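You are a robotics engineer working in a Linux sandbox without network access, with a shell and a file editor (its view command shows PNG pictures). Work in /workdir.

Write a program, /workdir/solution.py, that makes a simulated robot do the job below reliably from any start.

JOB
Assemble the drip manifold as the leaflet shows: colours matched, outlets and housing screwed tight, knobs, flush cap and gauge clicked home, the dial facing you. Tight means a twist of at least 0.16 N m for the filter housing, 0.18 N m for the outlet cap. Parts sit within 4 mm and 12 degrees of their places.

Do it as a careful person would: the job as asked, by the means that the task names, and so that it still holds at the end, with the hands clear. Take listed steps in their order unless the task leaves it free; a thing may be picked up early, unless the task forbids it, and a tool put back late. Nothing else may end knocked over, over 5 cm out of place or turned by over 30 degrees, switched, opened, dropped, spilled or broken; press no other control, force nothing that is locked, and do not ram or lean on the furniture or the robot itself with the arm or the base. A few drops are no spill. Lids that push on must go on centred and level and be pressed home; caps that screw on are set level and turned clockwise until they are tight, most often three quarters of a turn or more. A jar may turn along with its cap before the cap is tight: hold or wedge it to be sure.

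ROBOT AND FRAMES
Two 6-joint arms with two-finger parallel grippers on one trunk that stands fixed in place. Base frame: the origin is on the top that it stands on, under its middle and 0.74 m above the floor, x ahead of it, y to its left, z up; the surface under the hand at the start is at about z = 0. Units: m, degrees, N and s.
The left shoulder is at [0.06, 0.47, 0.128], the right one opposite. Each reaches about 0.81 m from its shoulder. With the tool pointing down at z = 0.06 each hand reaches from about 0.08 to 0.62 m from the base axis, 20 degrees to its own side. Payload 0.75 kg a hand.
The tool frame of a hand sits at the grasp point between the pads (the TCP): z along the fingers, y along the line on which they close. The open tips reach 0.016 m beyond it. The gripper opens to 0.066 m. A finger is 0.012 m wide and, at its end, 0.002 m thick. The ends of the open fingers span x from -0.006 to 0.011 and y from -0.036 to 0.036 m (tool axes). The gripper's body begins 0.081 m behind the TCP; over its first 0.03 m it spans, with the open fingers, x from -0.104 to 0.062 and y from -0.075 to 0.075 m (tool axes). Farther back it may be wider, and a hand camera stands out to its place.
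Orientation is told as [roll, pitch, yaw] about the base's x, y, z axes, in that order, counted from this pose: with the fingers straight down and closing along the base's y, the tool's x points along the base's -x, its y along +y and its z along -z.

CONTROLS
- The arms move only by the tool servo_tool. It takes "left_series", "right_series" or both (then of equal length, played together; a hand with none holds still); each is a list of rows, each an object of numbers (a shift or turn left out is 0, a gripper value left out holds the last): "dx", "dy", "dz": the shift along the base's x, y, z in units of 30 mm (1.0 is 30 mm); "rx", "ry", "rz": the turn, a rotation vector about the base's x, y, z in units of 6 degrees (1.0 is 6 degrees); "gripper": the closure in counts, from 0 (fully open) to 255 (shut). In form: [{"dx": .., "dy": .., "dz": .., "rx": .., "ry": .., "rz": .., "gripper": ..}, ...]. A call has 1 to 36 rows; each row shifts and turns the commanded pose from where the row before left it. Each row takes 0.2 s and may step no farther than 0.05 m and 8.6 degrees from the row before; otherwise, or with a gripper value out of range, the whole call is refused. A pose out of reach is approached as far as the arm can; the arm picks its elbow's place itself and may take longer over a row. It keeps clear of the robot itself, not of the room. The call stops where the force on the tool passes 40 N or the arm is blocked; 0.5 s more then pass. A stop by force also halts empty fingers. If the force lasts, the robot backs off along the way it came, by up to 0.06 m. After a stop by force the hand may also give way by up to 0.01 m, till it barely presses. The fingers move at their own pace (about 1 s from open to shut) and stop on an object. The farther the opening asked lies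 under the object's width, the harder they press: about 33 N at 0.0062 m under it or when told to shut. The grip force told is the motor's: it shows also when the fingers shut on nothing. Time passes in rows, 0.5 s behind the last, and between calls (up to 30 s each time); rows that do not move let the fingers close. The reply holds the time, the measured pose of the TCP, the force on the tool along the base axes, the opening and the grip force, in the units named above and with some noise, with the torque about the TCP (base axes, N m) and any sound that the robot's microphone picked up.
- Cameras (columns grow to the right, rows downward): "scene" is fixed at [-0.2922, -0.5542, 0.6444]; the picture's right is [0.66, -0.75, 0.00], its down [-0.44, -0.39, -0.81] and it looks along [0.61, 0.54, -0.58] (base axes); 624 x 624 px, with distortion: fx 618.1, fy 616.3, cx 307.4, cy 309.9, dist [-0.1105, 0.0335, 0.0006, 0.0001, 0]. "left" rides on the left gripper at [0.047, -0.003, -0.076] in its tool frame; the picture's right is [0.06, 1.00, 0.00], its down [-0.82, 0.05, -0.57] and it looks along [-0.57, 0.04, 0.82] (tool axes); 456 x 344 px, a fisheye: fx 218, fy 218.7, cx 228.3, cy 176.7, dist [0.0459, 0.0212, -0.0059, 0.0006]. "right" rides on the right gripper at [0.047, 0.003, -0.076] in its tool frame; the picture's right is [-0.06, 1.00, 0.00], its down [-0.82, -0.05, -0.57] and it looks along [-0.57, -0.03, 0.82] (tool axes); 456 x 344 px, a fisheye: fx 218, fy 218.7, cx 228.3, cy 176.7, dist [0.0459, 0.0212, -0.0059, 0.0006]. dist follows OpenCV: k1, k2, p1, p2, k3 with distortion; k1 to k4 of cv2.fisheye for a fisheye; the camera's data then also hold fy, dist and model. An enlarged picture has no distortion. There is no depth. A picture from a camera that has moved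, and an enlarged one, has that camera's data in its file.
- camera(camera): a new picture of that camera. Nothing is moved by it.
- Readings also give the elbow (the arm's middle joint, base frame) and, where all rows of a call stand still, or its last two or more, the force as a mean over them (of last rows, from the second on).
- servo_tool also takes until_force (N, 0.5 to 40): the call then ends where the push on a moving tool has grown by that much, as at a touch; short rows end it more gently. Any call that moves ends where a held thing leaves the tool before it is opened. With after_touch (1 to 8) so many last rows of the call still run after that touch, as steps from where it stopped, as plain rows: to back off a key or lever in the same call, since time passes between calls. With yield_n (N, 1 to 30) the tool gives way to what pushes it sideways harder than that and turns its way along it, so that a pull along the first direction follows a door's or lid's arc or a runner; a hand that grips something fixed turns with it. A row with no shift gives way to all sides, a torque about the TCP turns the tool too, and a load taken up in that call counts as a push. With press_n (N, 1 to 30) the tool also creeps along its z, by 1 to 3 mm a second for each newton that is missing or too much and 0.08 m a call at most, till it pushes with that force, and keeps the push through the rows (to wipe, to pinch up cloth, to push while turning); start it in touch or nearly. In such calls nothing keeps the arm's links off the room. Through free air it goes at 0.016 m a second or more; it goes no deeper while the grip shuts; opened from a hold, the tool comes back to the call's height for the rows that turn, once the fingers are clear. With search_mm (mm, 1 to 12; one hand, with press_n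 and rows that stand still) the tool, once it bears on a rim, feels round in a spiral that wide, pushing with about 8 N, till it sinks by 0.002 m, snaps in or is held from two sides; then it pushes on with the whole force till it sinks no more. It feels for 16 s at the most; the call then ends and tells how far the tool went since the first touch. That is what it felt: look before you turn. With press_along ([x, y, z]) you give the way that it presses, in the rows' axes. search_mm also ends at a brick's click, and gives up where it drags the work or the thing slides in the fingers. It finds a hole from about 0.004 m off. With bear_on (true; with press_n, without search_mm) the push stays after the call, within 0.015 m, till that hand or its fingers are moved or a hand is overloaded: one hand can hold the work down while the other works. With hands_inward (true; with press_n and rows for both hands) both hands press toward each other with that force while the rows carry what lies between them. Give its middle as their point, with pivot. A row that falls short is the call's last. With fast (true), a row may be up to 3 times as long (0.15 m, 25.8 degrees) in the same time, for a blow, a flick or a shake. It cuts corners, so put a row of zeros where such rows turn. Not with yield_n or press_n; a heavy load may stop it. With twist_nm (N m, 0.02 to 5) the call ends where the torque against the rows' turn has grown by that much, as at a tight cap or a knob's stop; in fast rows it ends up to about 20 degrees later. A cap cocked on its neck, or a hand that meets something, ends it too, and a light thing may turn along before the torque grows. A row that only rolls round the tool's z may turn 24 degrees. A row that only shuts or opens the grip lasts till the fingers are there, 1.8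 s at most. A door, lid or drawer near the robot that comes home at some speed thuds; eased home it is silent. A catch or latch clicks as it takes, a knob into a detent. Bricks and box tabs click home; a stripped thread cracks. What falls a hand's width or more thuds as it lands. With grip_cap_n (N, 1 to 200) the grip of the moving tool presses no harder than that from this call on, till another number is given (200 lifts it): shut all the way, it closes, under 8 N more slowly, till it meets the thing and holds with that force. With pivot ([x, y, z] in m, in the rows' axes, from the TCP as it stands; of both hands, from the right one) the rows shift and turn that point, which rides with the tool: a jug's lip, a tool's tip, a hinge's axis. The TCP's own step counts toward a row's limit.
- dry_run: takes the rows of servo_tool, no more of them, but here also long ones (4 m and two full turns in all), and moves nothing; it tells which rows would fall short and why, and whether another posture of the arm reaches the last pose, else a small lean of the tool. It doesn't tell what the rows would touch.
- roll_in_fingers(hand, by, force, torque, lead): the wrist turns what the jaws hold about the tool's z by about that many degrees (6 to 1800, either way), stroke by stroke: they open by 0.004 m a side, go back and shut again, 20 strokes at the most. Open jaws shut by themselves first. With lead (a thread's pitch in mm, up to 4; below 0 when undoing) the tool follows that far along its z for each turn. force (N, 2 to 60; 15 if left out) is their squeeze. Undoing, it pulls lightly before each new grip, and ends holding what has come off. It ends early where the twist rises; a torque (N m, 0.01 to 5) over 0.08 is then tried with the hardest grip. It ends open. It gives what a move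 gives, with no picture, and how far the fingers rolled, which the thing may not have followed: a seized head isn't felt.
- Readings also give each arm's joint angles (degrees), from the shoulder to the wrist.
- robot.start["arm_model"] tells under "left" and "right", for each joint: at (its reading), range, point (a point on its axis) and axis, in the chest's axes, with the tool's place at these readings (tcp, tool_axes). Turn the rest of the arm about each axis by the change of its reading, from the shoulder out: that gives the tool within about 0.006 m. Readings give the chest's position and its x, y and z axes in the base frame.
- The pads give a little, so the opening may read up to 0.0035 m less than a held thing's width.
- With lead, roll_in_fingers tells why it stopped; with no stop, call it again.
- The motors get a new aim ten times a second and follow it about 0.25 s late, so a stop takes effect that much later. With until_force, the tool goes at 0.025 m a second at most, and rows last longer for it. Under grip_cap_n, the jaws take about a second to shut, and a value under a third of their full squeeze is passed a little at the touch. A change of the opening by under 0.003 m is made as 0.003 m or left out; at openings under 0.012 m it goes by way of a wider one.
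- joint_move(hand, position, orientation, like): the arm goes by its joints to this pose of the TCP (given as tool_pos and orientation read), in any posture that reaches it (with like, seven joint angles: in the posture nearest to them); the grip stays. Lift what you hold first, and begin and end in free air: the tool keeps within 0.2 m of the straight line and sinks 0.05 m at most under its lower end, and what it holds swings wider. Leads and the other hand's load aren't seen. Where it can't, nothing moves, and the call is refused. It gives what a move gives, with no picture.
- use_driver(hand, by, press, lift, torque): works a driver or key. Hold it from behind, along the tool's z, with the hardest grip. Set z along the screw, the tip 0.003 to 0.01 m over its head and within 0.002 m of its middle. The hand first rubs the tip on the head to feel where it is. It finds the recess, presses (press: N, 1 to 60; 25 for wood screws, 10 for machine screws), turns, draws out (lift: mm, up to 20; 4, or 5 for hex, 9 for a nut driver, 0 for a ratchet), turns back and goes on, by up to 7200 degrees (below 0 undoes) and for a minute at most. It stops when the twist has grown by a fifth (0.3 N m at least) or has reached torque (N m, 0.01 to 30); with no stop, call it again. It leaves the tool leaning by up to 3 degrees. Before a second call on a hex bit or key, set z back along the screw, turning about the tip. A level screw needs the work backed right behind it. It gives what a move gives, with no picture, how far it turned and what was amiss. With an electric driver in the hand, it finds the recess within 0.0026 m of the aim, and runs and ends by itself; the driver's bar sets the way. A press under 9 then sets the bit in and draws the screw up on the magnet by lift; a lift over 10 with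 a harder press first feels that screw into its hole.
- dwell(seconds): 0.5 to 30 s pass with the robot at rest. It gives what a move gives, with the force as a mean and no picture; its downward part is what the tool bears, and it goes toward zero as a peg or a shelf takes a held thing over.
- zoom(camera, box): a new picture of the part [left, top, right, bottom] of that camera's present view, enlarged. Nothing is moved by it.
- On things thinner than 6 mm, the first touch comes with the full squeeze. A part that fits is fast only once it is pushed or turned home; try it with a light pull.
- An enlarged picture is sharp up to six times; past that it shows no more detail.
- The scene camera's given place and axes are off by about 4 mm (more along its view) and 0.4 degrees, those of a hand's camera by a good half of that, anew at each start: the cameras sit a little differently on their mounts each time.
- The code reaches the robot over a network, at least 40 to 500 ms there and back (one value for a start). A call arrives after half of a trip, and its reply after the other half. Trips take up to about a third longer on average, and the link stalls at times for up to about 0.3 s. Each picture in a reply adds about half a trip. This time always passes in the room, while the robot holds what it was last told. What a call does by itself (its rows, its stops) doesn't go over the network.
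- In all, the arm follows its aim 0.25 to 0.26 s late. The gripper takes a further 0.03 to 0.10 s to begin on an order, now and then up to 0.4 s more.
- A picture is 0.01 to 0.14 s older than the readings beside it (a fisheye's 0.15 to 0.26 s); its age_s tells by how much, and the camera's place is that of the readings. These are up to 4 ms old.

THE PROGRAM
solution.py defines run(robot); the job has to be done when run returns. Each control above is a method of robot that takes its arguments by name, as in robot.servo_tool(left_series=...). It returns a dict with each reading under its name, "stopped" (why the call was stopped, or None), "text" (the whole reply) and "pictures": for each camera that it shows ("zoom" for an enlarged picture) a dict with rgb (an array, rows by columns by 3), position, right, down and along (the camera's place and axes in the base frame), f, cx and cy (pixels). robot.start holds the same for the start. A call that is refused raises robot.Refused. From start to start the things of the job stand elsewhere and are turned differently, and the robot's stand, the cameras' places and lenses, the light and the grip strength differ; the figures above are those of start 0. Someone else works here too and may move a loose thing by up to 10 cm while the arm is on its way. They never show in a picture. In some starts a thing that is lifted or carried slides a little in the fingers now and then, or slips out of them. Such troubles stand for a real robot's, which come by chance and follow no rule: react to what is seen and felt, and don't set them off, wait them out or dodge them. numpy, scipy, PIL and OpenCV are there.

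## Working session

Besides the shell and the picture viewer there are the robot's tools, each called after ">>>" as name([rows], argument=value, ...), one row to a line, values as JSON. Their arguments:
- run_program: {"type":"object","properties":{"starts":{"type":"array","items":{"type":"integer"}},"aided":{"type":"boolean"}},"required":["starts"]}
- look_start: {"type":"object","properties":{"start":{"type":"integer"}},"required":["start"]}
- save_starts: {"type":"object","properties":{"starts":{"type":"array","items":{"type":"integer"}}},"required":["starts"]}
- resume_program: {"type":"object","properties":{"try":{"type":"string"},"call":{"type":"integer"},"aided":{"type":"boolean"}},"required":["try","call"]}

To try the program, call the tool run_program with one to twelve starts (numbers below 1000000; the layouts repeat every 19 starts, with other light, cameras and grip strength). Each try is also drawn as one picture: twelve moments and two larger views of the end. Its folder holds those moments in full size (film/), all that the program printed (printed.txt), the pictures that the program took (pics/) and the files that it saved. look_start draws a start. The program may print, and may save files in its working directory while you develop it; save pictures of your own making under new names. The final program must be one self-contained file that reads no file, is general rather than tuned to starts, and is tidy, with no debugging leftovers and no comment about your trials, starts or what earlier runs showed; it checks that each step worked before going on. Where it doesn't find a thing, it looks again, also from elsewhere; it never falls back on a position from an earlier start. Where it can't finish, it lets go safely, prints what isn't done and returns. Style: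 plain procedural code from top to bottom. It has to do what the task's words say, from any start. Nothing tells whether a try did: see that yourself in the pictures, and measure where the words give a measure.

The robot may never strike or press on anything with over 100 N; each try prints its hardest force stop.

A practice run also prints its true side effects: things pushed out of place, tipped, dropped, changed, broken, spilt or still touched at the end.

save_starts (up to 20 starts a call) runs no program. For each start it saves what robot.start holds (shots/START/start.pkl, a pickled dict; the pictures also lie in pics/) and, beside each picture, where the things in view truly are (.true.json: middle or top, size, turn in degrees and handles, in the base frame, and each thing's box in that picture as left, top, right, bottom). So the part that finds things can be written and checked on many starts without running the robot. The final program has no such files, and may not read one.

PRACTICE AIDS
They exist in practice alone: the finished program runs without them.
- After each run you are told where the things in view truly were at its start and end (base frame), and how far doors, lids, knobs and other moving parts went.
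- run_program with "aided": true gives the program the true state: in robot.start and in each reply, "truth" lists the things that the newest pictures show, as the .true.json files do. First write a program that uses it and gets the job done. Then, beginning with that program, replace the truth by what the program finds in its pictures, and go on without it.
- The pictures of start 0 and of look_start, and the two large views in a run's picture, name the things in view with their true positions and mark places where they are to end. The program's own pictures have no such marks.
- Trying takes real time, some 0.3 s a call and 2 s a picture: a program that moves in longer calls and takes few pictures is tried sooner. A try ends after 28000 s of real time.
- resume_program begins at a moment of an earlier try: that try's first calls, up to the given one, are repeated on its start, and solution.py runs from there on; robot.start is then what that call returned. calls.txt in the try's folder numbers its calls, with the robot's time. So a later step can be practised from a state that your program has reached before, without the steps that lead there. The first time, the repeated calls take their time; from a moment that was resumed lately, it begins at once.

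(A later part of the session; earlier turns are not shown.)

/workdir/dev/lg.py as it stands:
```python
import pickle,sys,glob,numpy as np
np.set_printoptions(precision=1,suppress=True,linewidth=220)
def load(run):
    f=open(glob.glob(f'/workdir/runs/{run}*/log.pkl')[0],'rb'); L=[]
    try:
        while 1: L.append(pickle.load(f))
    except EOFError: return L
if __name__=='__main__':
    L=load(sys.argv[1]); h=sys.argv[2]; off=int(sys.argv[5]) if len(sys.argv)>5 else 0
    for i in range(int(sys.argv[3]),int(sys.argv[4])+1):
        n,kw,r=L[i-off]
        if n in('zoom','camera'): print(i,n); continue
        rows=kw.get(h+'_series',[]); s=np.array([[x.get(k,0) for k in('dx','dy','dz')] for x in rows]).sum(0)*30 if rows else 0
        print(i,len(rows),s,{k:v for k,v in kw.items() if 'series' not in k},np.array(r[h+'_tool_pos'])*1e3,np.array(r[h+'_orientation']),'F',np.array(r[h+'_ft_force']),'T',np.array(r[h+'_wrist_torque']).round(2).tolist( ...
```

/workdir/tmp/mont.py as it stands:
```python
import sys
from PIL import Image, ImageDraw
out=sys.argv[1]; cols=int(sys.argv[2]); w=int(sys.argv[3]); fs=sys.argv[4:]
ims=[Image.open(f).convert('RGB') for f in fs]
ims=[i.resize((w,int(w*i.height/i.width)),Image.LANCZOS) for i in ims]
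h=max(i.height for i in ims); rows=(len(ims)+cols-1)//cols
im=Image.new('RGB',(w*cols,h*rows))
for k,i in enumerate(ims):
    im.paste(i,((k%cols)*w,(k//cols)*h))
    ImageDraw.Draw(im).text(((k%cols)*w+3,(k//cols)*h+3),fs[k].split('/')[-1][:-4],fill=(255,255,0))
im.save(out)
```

```bash
cd /workdir; python dev/lg.py 033_start31 left 749 757 | cut -c1-200; python dev/lg.py 033_start31 right 769 777 | cut -c1-200; python tmp/mont.py tmp/a.png 4 456 $(ls runs/033_start31/ov/07{4[19],56,62,63,69,76,81,84}*)
```

```text
749 zoom
750 1 [0 0 0] {'grip_cap_n': 200} [442.8  10.7 111.6] [  2.8 -30.   -1.9] F [-2.7  2.4  3.2] T [-0.05, 0.12, 0.03] 0.0192  
751 25 [5.6 1.2 4.5] {} [445.7  15.7 110.6] [ -0.8 -28.3 -91.1] F [-18.5  17.7  -3.6] T [-0.18, -0.23, 0.14] 0.0191  
752 12 [0 0 0] {'press_n': 20, 'press_along': [0, 0, -1]} [446.6  14.8 108.2] [ -0.3 -29.8 -91.4] F [-2.5  8.  24.7] T [0.49, 0.67, -0.16] 0.0192  
753 12 [0 0 0] {'press_n': 26, 'press_along': [0, 0, -1]} [446.3  11.6 104.1] [  0.2 -30.8 -91.7] F [-6.9 11.4 28.7] T [0.42, 0.75, -0.15] 0.0192  
754 1 [ 7.1 -2.2 43.2] {} [446.7  11.3 103.8] [  0.6 -31.  -92. ] F [-9.4  8.   5. ] T [0.15, 0.57, -0.08] 0.0192  
755 1 [0 0 0] {'grip_cap_n': 200} [446.5  11.8 103.9] [  0.4 -30.9 -91.9] F [-1.8  1.5 -0.8] T [-0.08, -0.22, 0.11] 0.0312  
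756 zoom
757 5 [ 0.5  1.5 78.3] {} [456.3  11.1 162.2] [  2.6 -30.8 -92.7] F [-2.3  1.2 -8.8] T [-0.28, -0.16, 0.1] 0.0312  
769 zoom
770 1 [0 0 0] {'grip_cap_n': 200} [449.5   3.1 114.1] [  1.9 -30.3  87.8] F [-6.6 -4.4  4.7] T [0.02, -0.08, -0.1] 0.0195  
771 3 [ 1.4  3.2 11.1] {} [449.5   3.3 114.4] [  2.1 -30.1  88.7] F [-9.  -6.   0.9] T [-0.27, 0.19, 0.05] 0.0194  
772 12 [0 0 0] {'press_n': 20, 'press_along': [0, 0, -1]} [448.6   5.3 112.4] [  1.4 -32.4  88.6] F [-6.3 -8.2 23.3] T [-0.52, 0.73, 0.18] 0.0192  
773 12 [0 0 0] {'press_n': 26, 'press_along': [0, 0, -1]} [448.3   7.9 108.4] [  0.8 -33.7  88.7] F [ -9.3 -11.   28.9] T [-0.47, 0.76, 0.13] 0.0194  
774 1 [ 5.2  2.8 43.7] {} [448.1   8.  108.5] [  0.6 -33.8  88.8] F [3.8 3.6 9.5] T [-0.07, 0.71, 0.11] 0.0192  
775 1 [0 0 0] {'grip_cap_n': 200} [447.8   7.5 108.8] [  0.8 -33.8  88.7] F [-4.9 -3.5 -2.2] T [0.06, -0.21, -0.11] 0.0312  
776 zoom
777 5 [-1.6 -2.6 77. ] {} [460.7   5.2 165.4] [ -2.  -33.6  90.6] F [-0.6 -0.3 -7.4] T [0.21, -0.13, -0.11] 0.0312  
```

View /workdir/tmp/a.png

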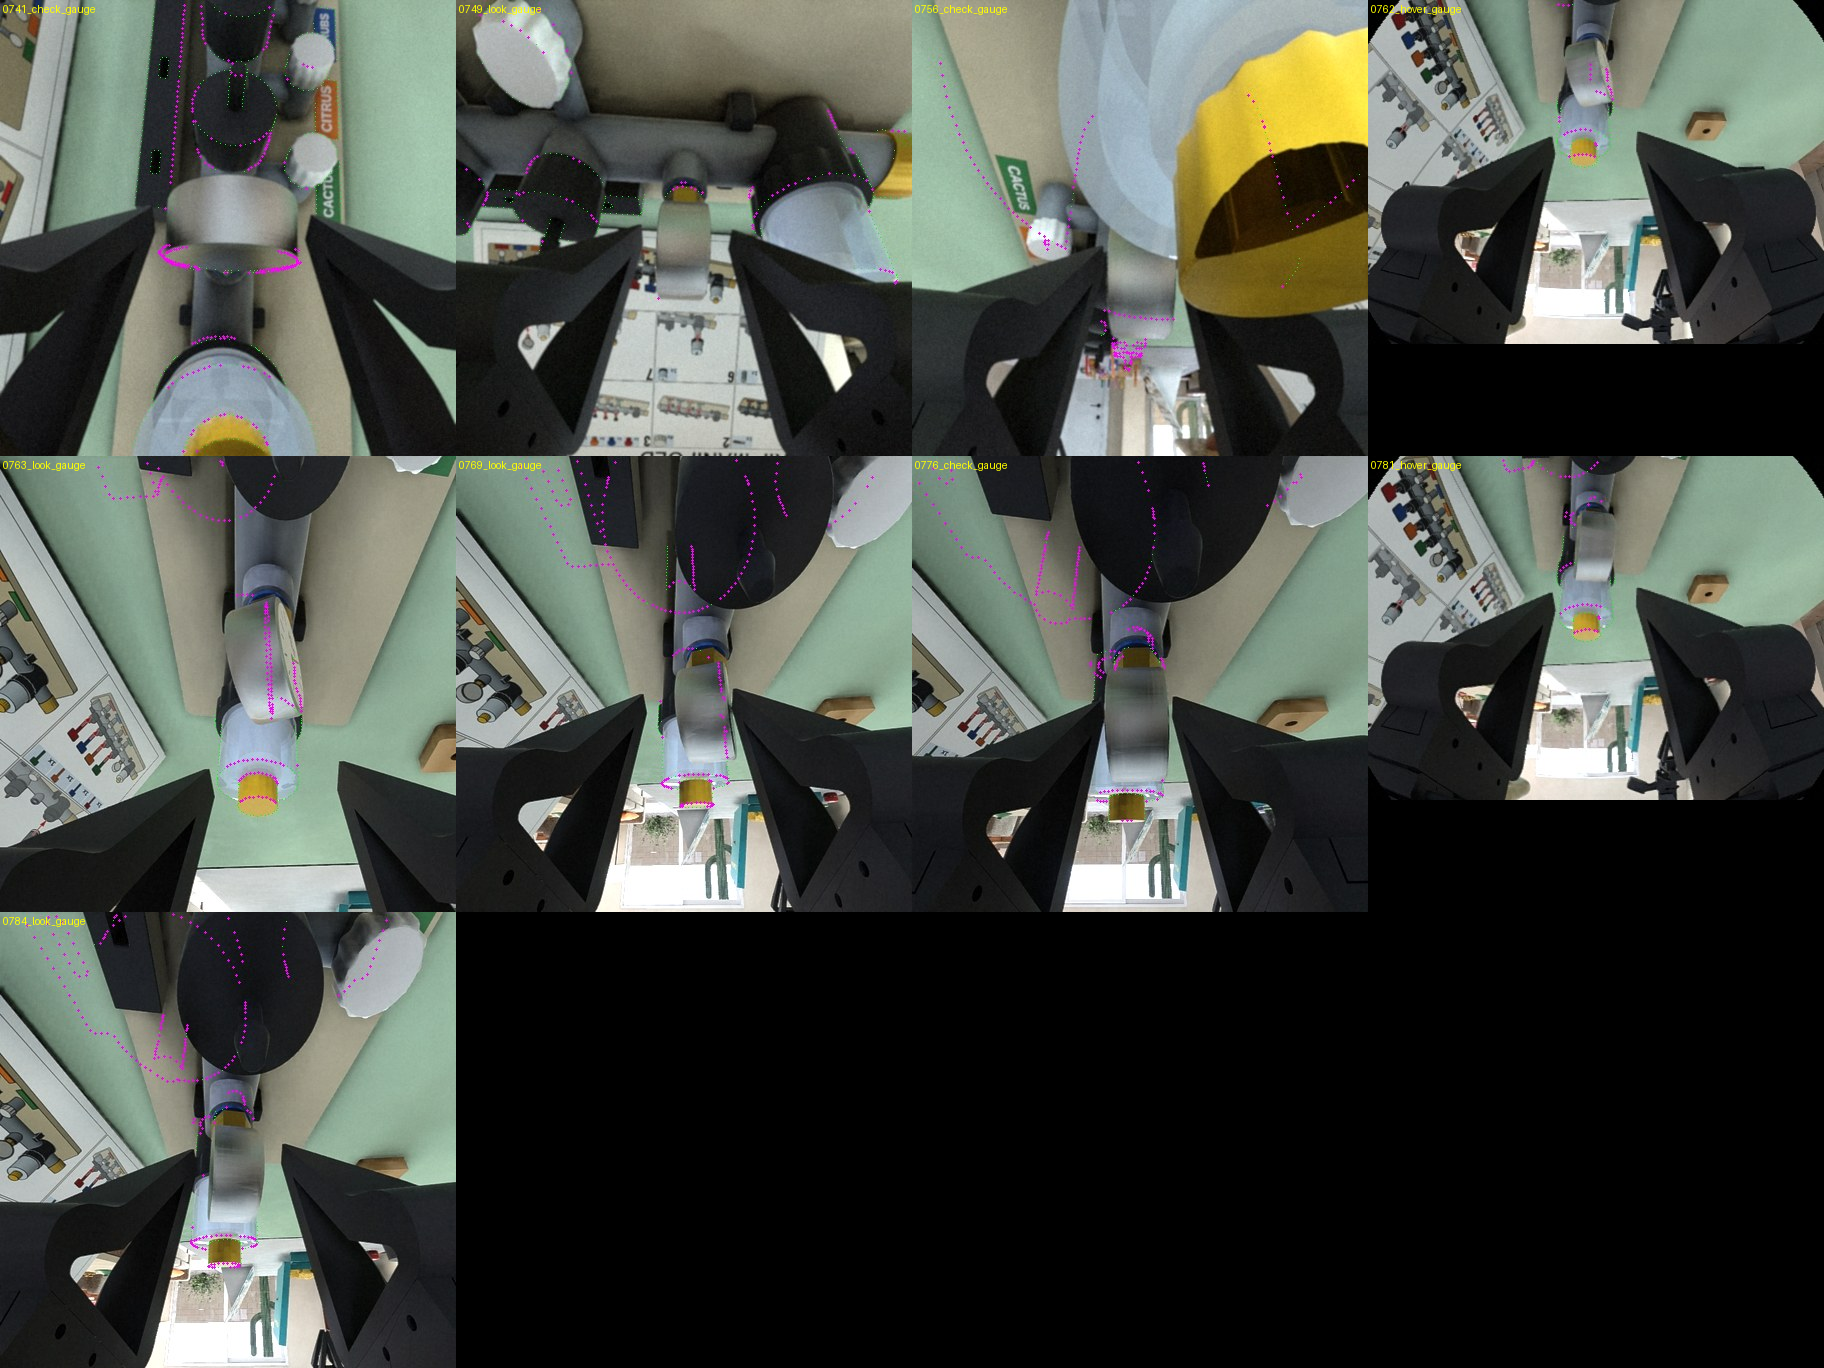

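```bash
cd /workdir; for d in runs/033_*; do awk -v d=$d '/STEP/{st=$4" "$5} /board (left|right)/{n++; if (st!="" && ($5<0.47 || $8>9)) printf "%s %s [%s] %s %s s%s | ", substr(d,15),$1,st,$5,$6,$8} END{print n}' $d/dev.txt; done | cut -c1-1500; grep -h 'look' runs/033_*/dev.txt | grep miss | awk '{print}' | wc -l
```

```text
113
14
139
17
27 #598 [12 screen] 0.00 0 s0.00 | 27 #650 [12 screen] 0.00 0 s0.00 | 27 #702 [12 screen] 0.00 0 s0.00 | 27 #754 [12 screen] 0.00 0 s0.00 | 27 #806 [12 screen] 0.00 0 s0.00 | 27 #858 [12 screen] 0.00 0 s0.00 | 27 #910 [12 screen] 0.00 0 s0.00 | 27 #1014 [12 screen] 0.00 0 s0.00 | 297
28 #735 [12 screen] 0.45 134 s0.60 | 28 #743 [12 screen] 0.39 113 s0.71 | 315
29 #794 [15 gauge] 0.00 0 s0.00 | 29 #798 [15 gauge] 0.00 0 s0.00 | 29 #909 [18 marker] 0.44 279 s0.41 | 29 #935 [19 marker] 0.45 210 s2.41 | 137
58
31 #722 [15 gauge] 0.00 0 s0.00 | 31 #756 [15 gauge] 0.21 41 s0.67 | 31 #762 [15 gauge] 0.08 10 s0.53 | 31 #763 [15 gauge] 0.43 122 s1.96 | 31 #765 [15 gauge] 0.27 75 s1.82 | 31 #767 [15 gauge] 0.25 79 s1.45 | 31 #769 [15 gauge] 0.30 89 s1.45 | 31 #776 [15 gauge] 0.30 71 s2.73 | 31 #784 [15 gauge] 0.23 68 s0.49 | 31 #790 [15 gauge] 0.20 79 s1.22 | 31 #803 [16 marker] 0.22 46 s1.04 | 31 #840 [17 marker] 0.44 135 s2.14 | 31 #978 [18 marker] 0.00 0 s0.00 | 31 #980 [18 marker] 0.00 0 s0.00 | 31 #1040 [18 marker] 0.00 0 s0.00 | 31 #1042 [18 marker] 0.00 0 s0.00 | 31 #1090 [18 marker] 0.00 0 s0.00 | 31 #1092 [18 marker] 0.00 0 s0.00 | 31 #1140 [18 marker] 0.00 0 s0.00 | 31 #1142 [18 marker] 0.00 0 s0.00 | 31 #1190 [18 marker] 0.00 0 s0.00 | 31 #1240 [18 marker] 0.00 0 s0.00 | 31 #1242 [18 marker] 0.00 0 s0.00 | 31 #1290 [18 marker] 0.00 0 s0.00 | 31 #1292 [18 marker] 0.00 0 s0.00 | 31 #1340 [18 marker] 0.00 0 s0.00 | 31 #1342 [18 marker]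 0.00 0 s0.00 | 31 #1390 [18 marker] 0.00 0 s0.00 | 31 #1392 [18 marker] 0.00 0 s0.00 | 344
125
473
```

```bash
cd /workdir && wc -l src/*.py && cat src/s1_math.py src/s3_shapes.py src/s4_arm.py
```

```text
  103 src/s1_math.py
  260 src/s2_vision.py
   60 src/s3_shapes.py
  169 src/s4_arm.py
  105 src/s5_sight.py
  255 src/s6_find.py
  134 src/s7_move.py
  147 src/s8_plan.py
  333 src/s9_handle.py
  172 src/sa_survey.py
  205 src/sb_run.py
 1943 total
"""Assembles the drip manifold as its leaflet shows.

Every thing is described by a few rods and boxes. Their edges are matched with the hand cameras' pictures. That tells
where the parts lie, how they sit in the fingers and, from the manifold, where the hands truly are.
Poses are 4x4 matrices in metres, in the base frame. Shapes are given in millimetres.
"""
from collections import namedtuple
from itertools import product

import cv2
import numpy as np
from numpy.linalg import inv, norm
from scipy.optimize import minimize
from scipy.spatial.transform import Rotation

MM = 0.001
DEG = np.pi / 180
HANDS = ('left', 'right')


class Trouble(Exception):
    """A step did not work."""


class Record:
    """Named values."""

    def __init__(self, **values):
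        vars(self).update(values)


# ---------------------------------------------------------------- poses

def unit(v):
    v = np.asarray(v, float)
    return v / (norm(v, axis=-1, keepdims=True) + 1e-15)


def shifted(x=0.0, y=0.0, z=0.0):
    pose = np.eye(4)
    pose[:3, 3] = x, y, z
    return pose


def turned(x=0.0, y=0.0, z=0.0):
    """The turn by a rotation vector."""
    pose = np.eye(4)
    pose[:3, :3] = cv2.Rodrigues(np.array([x, y, z], float))[0]
    return pose


def from_twist(twist):
    return shifted(*twist[:3]) @ turned(*twist[3:])


def to_twist(pose):
    return np.r_[pose[:3, 3], Rotation.from_matrix(pose[:3, :3]).as_rotvec()]


def difference(goal, pose):
    """Shift and turn, along the base's axes, that take pose to goal."""
    return np.r_[goal[:3, 3] - pose[:3, 3], Rotation.from_matrix(goal[:3, :3] @ pose[:3, :3].T).as_rotvec()]


def carry(pose, points):
    return np.asarray(points, float) @ pose[:3, :3].T + pose[:3, 3]


def moved_to(pose, point):
    return shifted(*(point - pose[:3, 3])) @ pose


def turned_about(frame, angle):
    """The turn about a frame's z that looks clockwise from above."""
    return frame @ turned(z=-angle) @ inv(frame)


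def wrap(angle):
    return (angle + np.pi) % (2 * np.pi) - np.pi


def heading(vector):
    return np.arctan2(vector[1], vector[0])


def angle_between(a, b):
    return np.arccos(np.clip(unit(a) @ unit(b), -1, 1))


def aligning(a, b):
    """The least turn that lays direction a on direction b."""
    return turned(*unit(np.cross(a, b)) * angle_between(a, b))


def tilt_of(tool):
    """How far the fingers are from pointing straight down."""
    return np.arccos(np.clip(-tool[2, 2], -1, 1))


def pointing(point, yaw, lean=0.0):
    """A tool pose with the fingers down, then leaned so that they point ahead, along the yaw."""
    return shifted(*point) @ turned(z=yaw) @ turned(y=np.pi - lean)


# ---------------------------------------------------------------- the things

GREY, BLACK, HOLE, WHITE = (100, 103, 108), (30, 32, 34), (11, 11, 13), (163, 166, 166)
BRASS, WOOD, CLEAR, STEEL = (155, 125, 38), (165, 127, 84), (126, 147, 160), (140, 140, 143)
BOARD, TABLE, MIRROR, DULL, BRIGHT = (138, 134, 112), (116, 140, 119), (100, 120, 103), (120, 124, 124), (190, 193, 193)
COLOURS = {'green': (48, 100, 62), 'orange': (165, 92, 37), 'blue': (37, 73, 128), 'red': (130, 33, 39)}
GROUND = [box(TABLE, -2000, 2000, -2000, 2000, -10, 0)]

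# The manifold's frame lies on the table under the first outlet: x away from the robot, y to its left.
LINES = (0, -64, -128, -192)
VALVE_X, LABEL_X, RAIL_X, PORT_Y, FILTER_Y, BOARD_TOP = -45.2, -70, 43, 60, 124, 18.2


def manifold_shape(labels):
    shape = [box(BOARD, -82, 58, -240, 184, 0, BOARD_TOP), box(BLACK, 33.2, 52.5, -220, 28, 18, 42.3, 'ts')]
    pipe = [rod(GREY, 16.5, -215, 170), rod(GREY, 19, -236, -215), rod(BRASS, 18, 170, 196, 'tbs')]
    shape += placed(pipe, shifted(z=37.5 * MM) @ turned(x=-np.pi / 2))
    for y, label in zip(LINES, labels):
        shape += [box(COLOURS[label], LABEL_X - 8.5, LABEL_X + 8.5, y - 24, y + 24, 18, BOARD_TOP + 0.05, 't'),
                  rod(GREY, 16, 37, 63, y=y), rod((120, 123, 130), 13.35, 63, 78, 't', y=y),
                  rod((45, 46, 50), 8.4, 78, 78.05, 't', y=y), box(GREY, VALVE_X, 0, y - 7, y + 7, 24, 40),
                  rod(GREY, 11, 18, 47, 't', VALVE_X, y), rod(BRASS, 3.3, 47, 56, 'tbs', VALVE_X, y),
                  box(HOLE, RAIL_X - 2.6, RAIL_X + 2.6, y - 7.4, y + 7.4, 42.3, 42.35, 't')]
    shape += [rod(GREY, 11.7, 37, 70.7, y=PORT_Y), rod((45, 95, 170), 10, 70.7, 72.2, 't', y=PORT_Y),
              rod(BLACK, 6.4, 72.2, 72.25, 't', y=PORT_Y), rod(BLACK, 24, 18, 62.4, 'ts', y=FILTER_Y),
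              rod(BLACK, 19, 62.4, 74.2, 'ts', y=FILTER_Y), rod(HOLE, 13.45, 74.2, 74.25, 't', y=FILTER_Y)]
    return shape + [box(BLACK, -24, 24, y - 5, y + 5, 18, 40.5) for y in (88, -32, -160)]


# The markers lean a little in their rack.
RACK_SLOTS = [shifted(x * MM, 0, 17 * MM) @ turned(y=3 * DEG) @ shifted(z=-12 * MM) for x in (-69, -23, 23, 69)]


def part_shape(kind, colour=None):
    """A part as it stands in the manifold, with the origin at its lower end."""
    tint = COLOURS.get(colour)
    if kind == 'knob':
        return [rod(DULL, 12.1, 0, 14.7, 'bs'), rod(BRIGHT, 12.1, 14.7, 15, 't')]
    if kind == 'insert':
        return [rod(tint, 7.4, 0, 16.3, 'bs'), rod(tint, 12.5, 16.3, 24.2, 'tbs')]
    if kind == 'cap':
        return [rod(BLACK, 18, 0, 23, 'tbs'), rod(BLACK, 3, 23, 42, 'ts')]
    if kind == 'screen':
        return [rod(WHITE, 13, 0, 8.5, 'tbs'), rod(GREY, 12.8, 8.5, 50, 's'), rod(WHITE, 13, 50, 58, 'tbs'),
                rod(BLACK, 8.5, 58, 58.05, 't')]
    if kind == 'housing':
        return [rod(BLACK, 27, 0, 18, 'tbs'), rod(CLEAR, 23.1, 18, 59.3, 'ts'), rod(CLEAR, 4.9, 59.3, 69, 'ts')]
    if kind == 'flush cap':
        return [rod(BRASS, 11, 0, 15, 'tbs')]
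    if kind == 'gauge':
        case = [rod(WHITE, 22, -10.2, -10, 'b'), rod(MIRROR, 22, -10, 10), rod(STEEL, 22, 10, 10.2, 't')]
        stem = [rod(BRASS, 5.8, 0, 15, 'bs'), rod(BRASS, 10, 15, 25, 'bs')]
        return stem + placed(case, shifted(z=45 * MM) @ turned(y=np.pi / 2))
    if kind == 'stand':
        return [box(WOOD, -28, 28, -28, 28, 0, 18, 't'), rod(BLACK, 6.6, 18, 18.05, 't')]
    if kind == 'rack':
        return [box(WOOD, -95, 95, -25.3, 25.3, 0, 28, 't')]
    return [box(tint, -2, 2, -7, 7, 0, 69, 'bs'), box(tint, -2, 2, -22, 22, 69, 102, 'tbs')]


# ---------------------------------------------------------------- the arms

GIVE = np.array([0.45, 0.455, 0.4, 1.3, 0.8, 2.5]) * DEG         # how far each joint trails its command, per N m
PLAY = GIVE * [[-0.25, -2.5, -1.7, -0.11, -0.33, -0.04], [0.3, 1.7, 1.4, 0.11, 0.35, 0.04]]      # by friction alone
LOWEST = np.array([-170, -80, 20, -150, 18, -168]) * DEG         # joint angles as joints_for counts them
HIGHEST = np.array([170, 76, 160, 150, 118, 168]) * DEG
STILL = [{}]


def tool_reading(reply, hand):
    pose = shifted(*reply[hand + '_tool_pos'])
    pose[:3, :3] = Rotation.from_euler('xyz', reply[hand + '_orientation'], degrees=True).as_matrix() * (-1, 1, -1)
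    return pose


def camera_reading(pic):
    pose = shifted(*pic['position'])
    pose[:3, :3] = Rotation.from_matrix(np.array([pic['right'], pic['down'], pic['along']]).T).as_matrix()
    return pose


def new_arm(start, hand):
    model, lens = start['arm_model'][hand], dict(start['pictures'][hand])
    shoulder, elbow, wrist = (np.array(model['point'][joint]) for joint in (1, 3, 5))
    lens['size'] = lens.pop('rgb').shape[1::-1]
    return Record(
        hand=hand, side=np.sign(shoulder[1]), shoulder=shoulder + start['chest position'], lens=lens,
        lengths=(norm(elbow - shoulder), norm(wrist - elbow), norm(model['tcp'] - wrist)),
        mount=inv(tool_reading(start, hand)) @ camera_reading(lens), errors=3 + 21 * HANDS.index(hand),
        held=None, grasp=np.eye(4), width=0.055, gain=np.ones(3))


def pose_for(arm, joints):
    upper, fore, hand = arm.lengths
    elbow = shifted(*arm.shoulder) @ turned(z=joints[0]) @ turned(y=joints[1]) @ shifted(z=upper)
    wrist = elbow @ turned(y=joints[2]) @ shifted(z=fore)
    return wrist @ turned(z=joints[3]) @ turned(y=joints[4]) @ turned(z=joints[5]) @ shifted(z=hand)


def joints_for(arm, pose):
    """Waist, shoulder, elbow, forearm roll, wrist pitch and wrist roll. Out of reach, the elbow is straight."""
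    upper, fore, hand = arm.lengths
    wrist = pose[:3, 3] - hand * pose[:3, 2] - arm.shoulder
    elbow = np.arccos(np.clip((wrist @ wrist - upper ** 2 - fore ** 2) / (2 * upper * fore), -1, 1))
    shoulder = np.arctan2(norm(wrist[:2]), wrist[2]) - np.arctan2(fore * np.sin(elbow), upper + fore * np.cos(elbow))
    rest = (inv(turned(z=heading(wrist)) @ turned(y=shoulder + elbow)) @ pose)[:3, :3]
    return np.array([heading(wrist), shoulder, elbow, heading(rest[:, 2]), np.arccos(np.clip(rest[2, 2], -1, 1)),
                     np.arctan2(rest[2, 1], -rest[2, 0])])


def leeway(arm, pose):
    """How far the joints are from their limits. Below zero, the pose is out of reach."""
    joints = joints_for(arm, pose)
    return min((joints - LOWEST).min(), (HIGHEST - joints).min())


# The readings are off. A Kalman filter holds the manifold's x, y and yaw and, for each arm, the offsets of its joints
# (6), of its base (3), of its camera (6) and a rest that changes as the arm moves (6).
ARM_DOUBT = np.r_[np.array([1, 0.6, 0.8, 2.5, 2, 3]) * DEG, 0.7 * MM, 0.7 * MM, 3 * MM,
                  np.full(3, 2.2 * MM), np.full(3, 0.25 * DEG), np.full(3, 0.6 * MM), np.full(3, 0.15 * DEG)]


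def true_tool(arm, reading, errors):
    own = errors[arm.errors:]
    return shifted(*own[6:9]) @ pose_for(arm, joints_for(arm, reading) + own[:6]) @ from_twist(own[15:21])


def true_mount(arm, errors):
    return arm.mount @ from_twist(errors[arm.errors + 9:arm.errors + 15])


def true_board(errors):
    return shifted(*errors[:2]) @ turned(z=errors[2])


def tool_pose(job, arm):
    return true_tool(arm, tool_reading(job.reply, arm.hand), job.errors)


def reading_for(job, arm, pose):
    own = job.errors[arm.errors:]
    return pose_for(arm, joints_for(arm, shifted(*-own[6:9]) @ pose @ inv(from_twist(own[15:21]))) - own[:6])


def note_reply(job, reply):
    """Keeps the newest readings. The passing part of an arm's error fades with the way that it has gone."""
    for arm in job.arms:
        way = difference(tool_reading(reply, arm.hand), tool_reading(job.reply, arm.hand))
        fade = np.ones(len(job.errors))
        passing = slice(arm.errors + 15, arm.errors + 21)
        fade[passing] = np.exp(-norm(way[:3]) / 0.15 - norm(way[3:]) / 1.0)
        job.errors *= fade
        job.doubt *= np.outer(fade, fade)
        job.doubt[passing, passing] += np.diag((1 - fade[passing] ** 2) * ARM_DOUBT[15:] ** 2)
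    job.reply = reply


def row_of(step):
    return dict(zip(('dx', 'dy', 'dz', 'rx', 'ry', 'rz'), map(float, np.r_[step[:3] / 0.03, step[3:] / (6 * DEG)])))


def against_sag(arm, joints):
    """The pose to command so that the arm's own weight leaves the joints at these angles."""
    outward = pose_for(arm, joints)[:2, 2] @ (np.cos(joints[0]), np.sin(joints[0]))
    elbow = 0.47 * np.sin(joints[1] + joints[2]) + 0.3 * outward
    return pose_for(arm, joints - np.array([0, 0.84 * np.sin(joints[1]) + elbow, elbow, 0, 0, 0]) * DEG)


def rows_through(arm, commands, stride=0.045, turn=8.4):
    """Rows that lead the joints' commands from the first set of angles through the others."""
    rows, poses = [], [against_sag(arm, command) for command in commands]
    for here, there in zip(poses, poses[1:]):
        step = difference(there, here)
        count = int(np.ceil(max(norm(step[:3]) / stride, norm(step[3:]) / (turn * DEG), 1e-6)))
        rows += [row_of(step / count)] * count
    return rows


def servo(job, arm, rows, **options):
    """Plays rows. Returns why the call stopped, if it did."""
    for first in range(0, len(rows), 36):
        try:
            note_reply(job, job.robot.servo_tool(**{arm.hand + '_series': rows[first:first + 36]}, **options))
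        except job.robot.Refused as refusal:
            raise Trouble('a move was refused: %s' % refusal)
        job.heard += job.reply.get('heard', '')
        if job.reply['stopped'] or job.reply.get('heard'):  #D
            DEV.log('   reply:', job.reply['stopped'], '| heard', job.reply.get('heard'))  #D
        if arm.held and 'left the tool' in (job.reply['stopped'] or ''):
            raise Trouble('the %s left the fingers' % arm.held.kind)
        if job.reply['stopped']:
            break
    return job.reply['stopped']


def joints_at(job, arm, pose):
    return joints_for(arm, reading_for(job, arm, pose))


def joint_state(job, arm):
    """The joints' angles and, reckoned from the motors' torque, how far their commands lead them."""
    joints = joints_for(arm, tool_reading(job.reply, arm.hand))
    wrists = [pose_for(arm, joints + step) @ shifted(z=-arm.lengths[2]) for step in np.eye(7, 6, -1) * 1e-6]
    slopes = np.array([difference(wrist, wrists[0]) for wrist in wrists[1:]]) / 1e-6
    force = job.reply.get(arm.hand + '_mean force', job.reply[arm.hand + '_ft_force'])
    lead = -GIVE * (slopes @ np.r_[force, job.reply[arm.hand + '_wrist_torque']])
    return joints, 0.4 * lead + 0.6 * np.clip(lead, *PLAY)


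def commands_for(job, arm, path):
    """The present command, and those that take the joints along a path in spite of their friction."""
    here, lead = joint_state(job, arm)
    commands = [here + lead]
    for there in path:
        here, lead = there, np.clip(lead + 6 * (there - here), *PLAY)
        commands.append(there + lead)
    return commands


def follow(job, arm, poses, stride=0.045, **options):
    commands = commands_for(job, arm, [joints_at(job, arm, pose) for pose in poses])
    return servo(job, arm, rows_through(arm, commands, stride) + STILL, **options)


def relax(job, arm):
    """Takes the command back to where the arm is, so that it presses no more."""
    joints, lead = joint_state(job, arm)
    servo(job, arm, rows_through(arm, [joints + lead, joints]))
```

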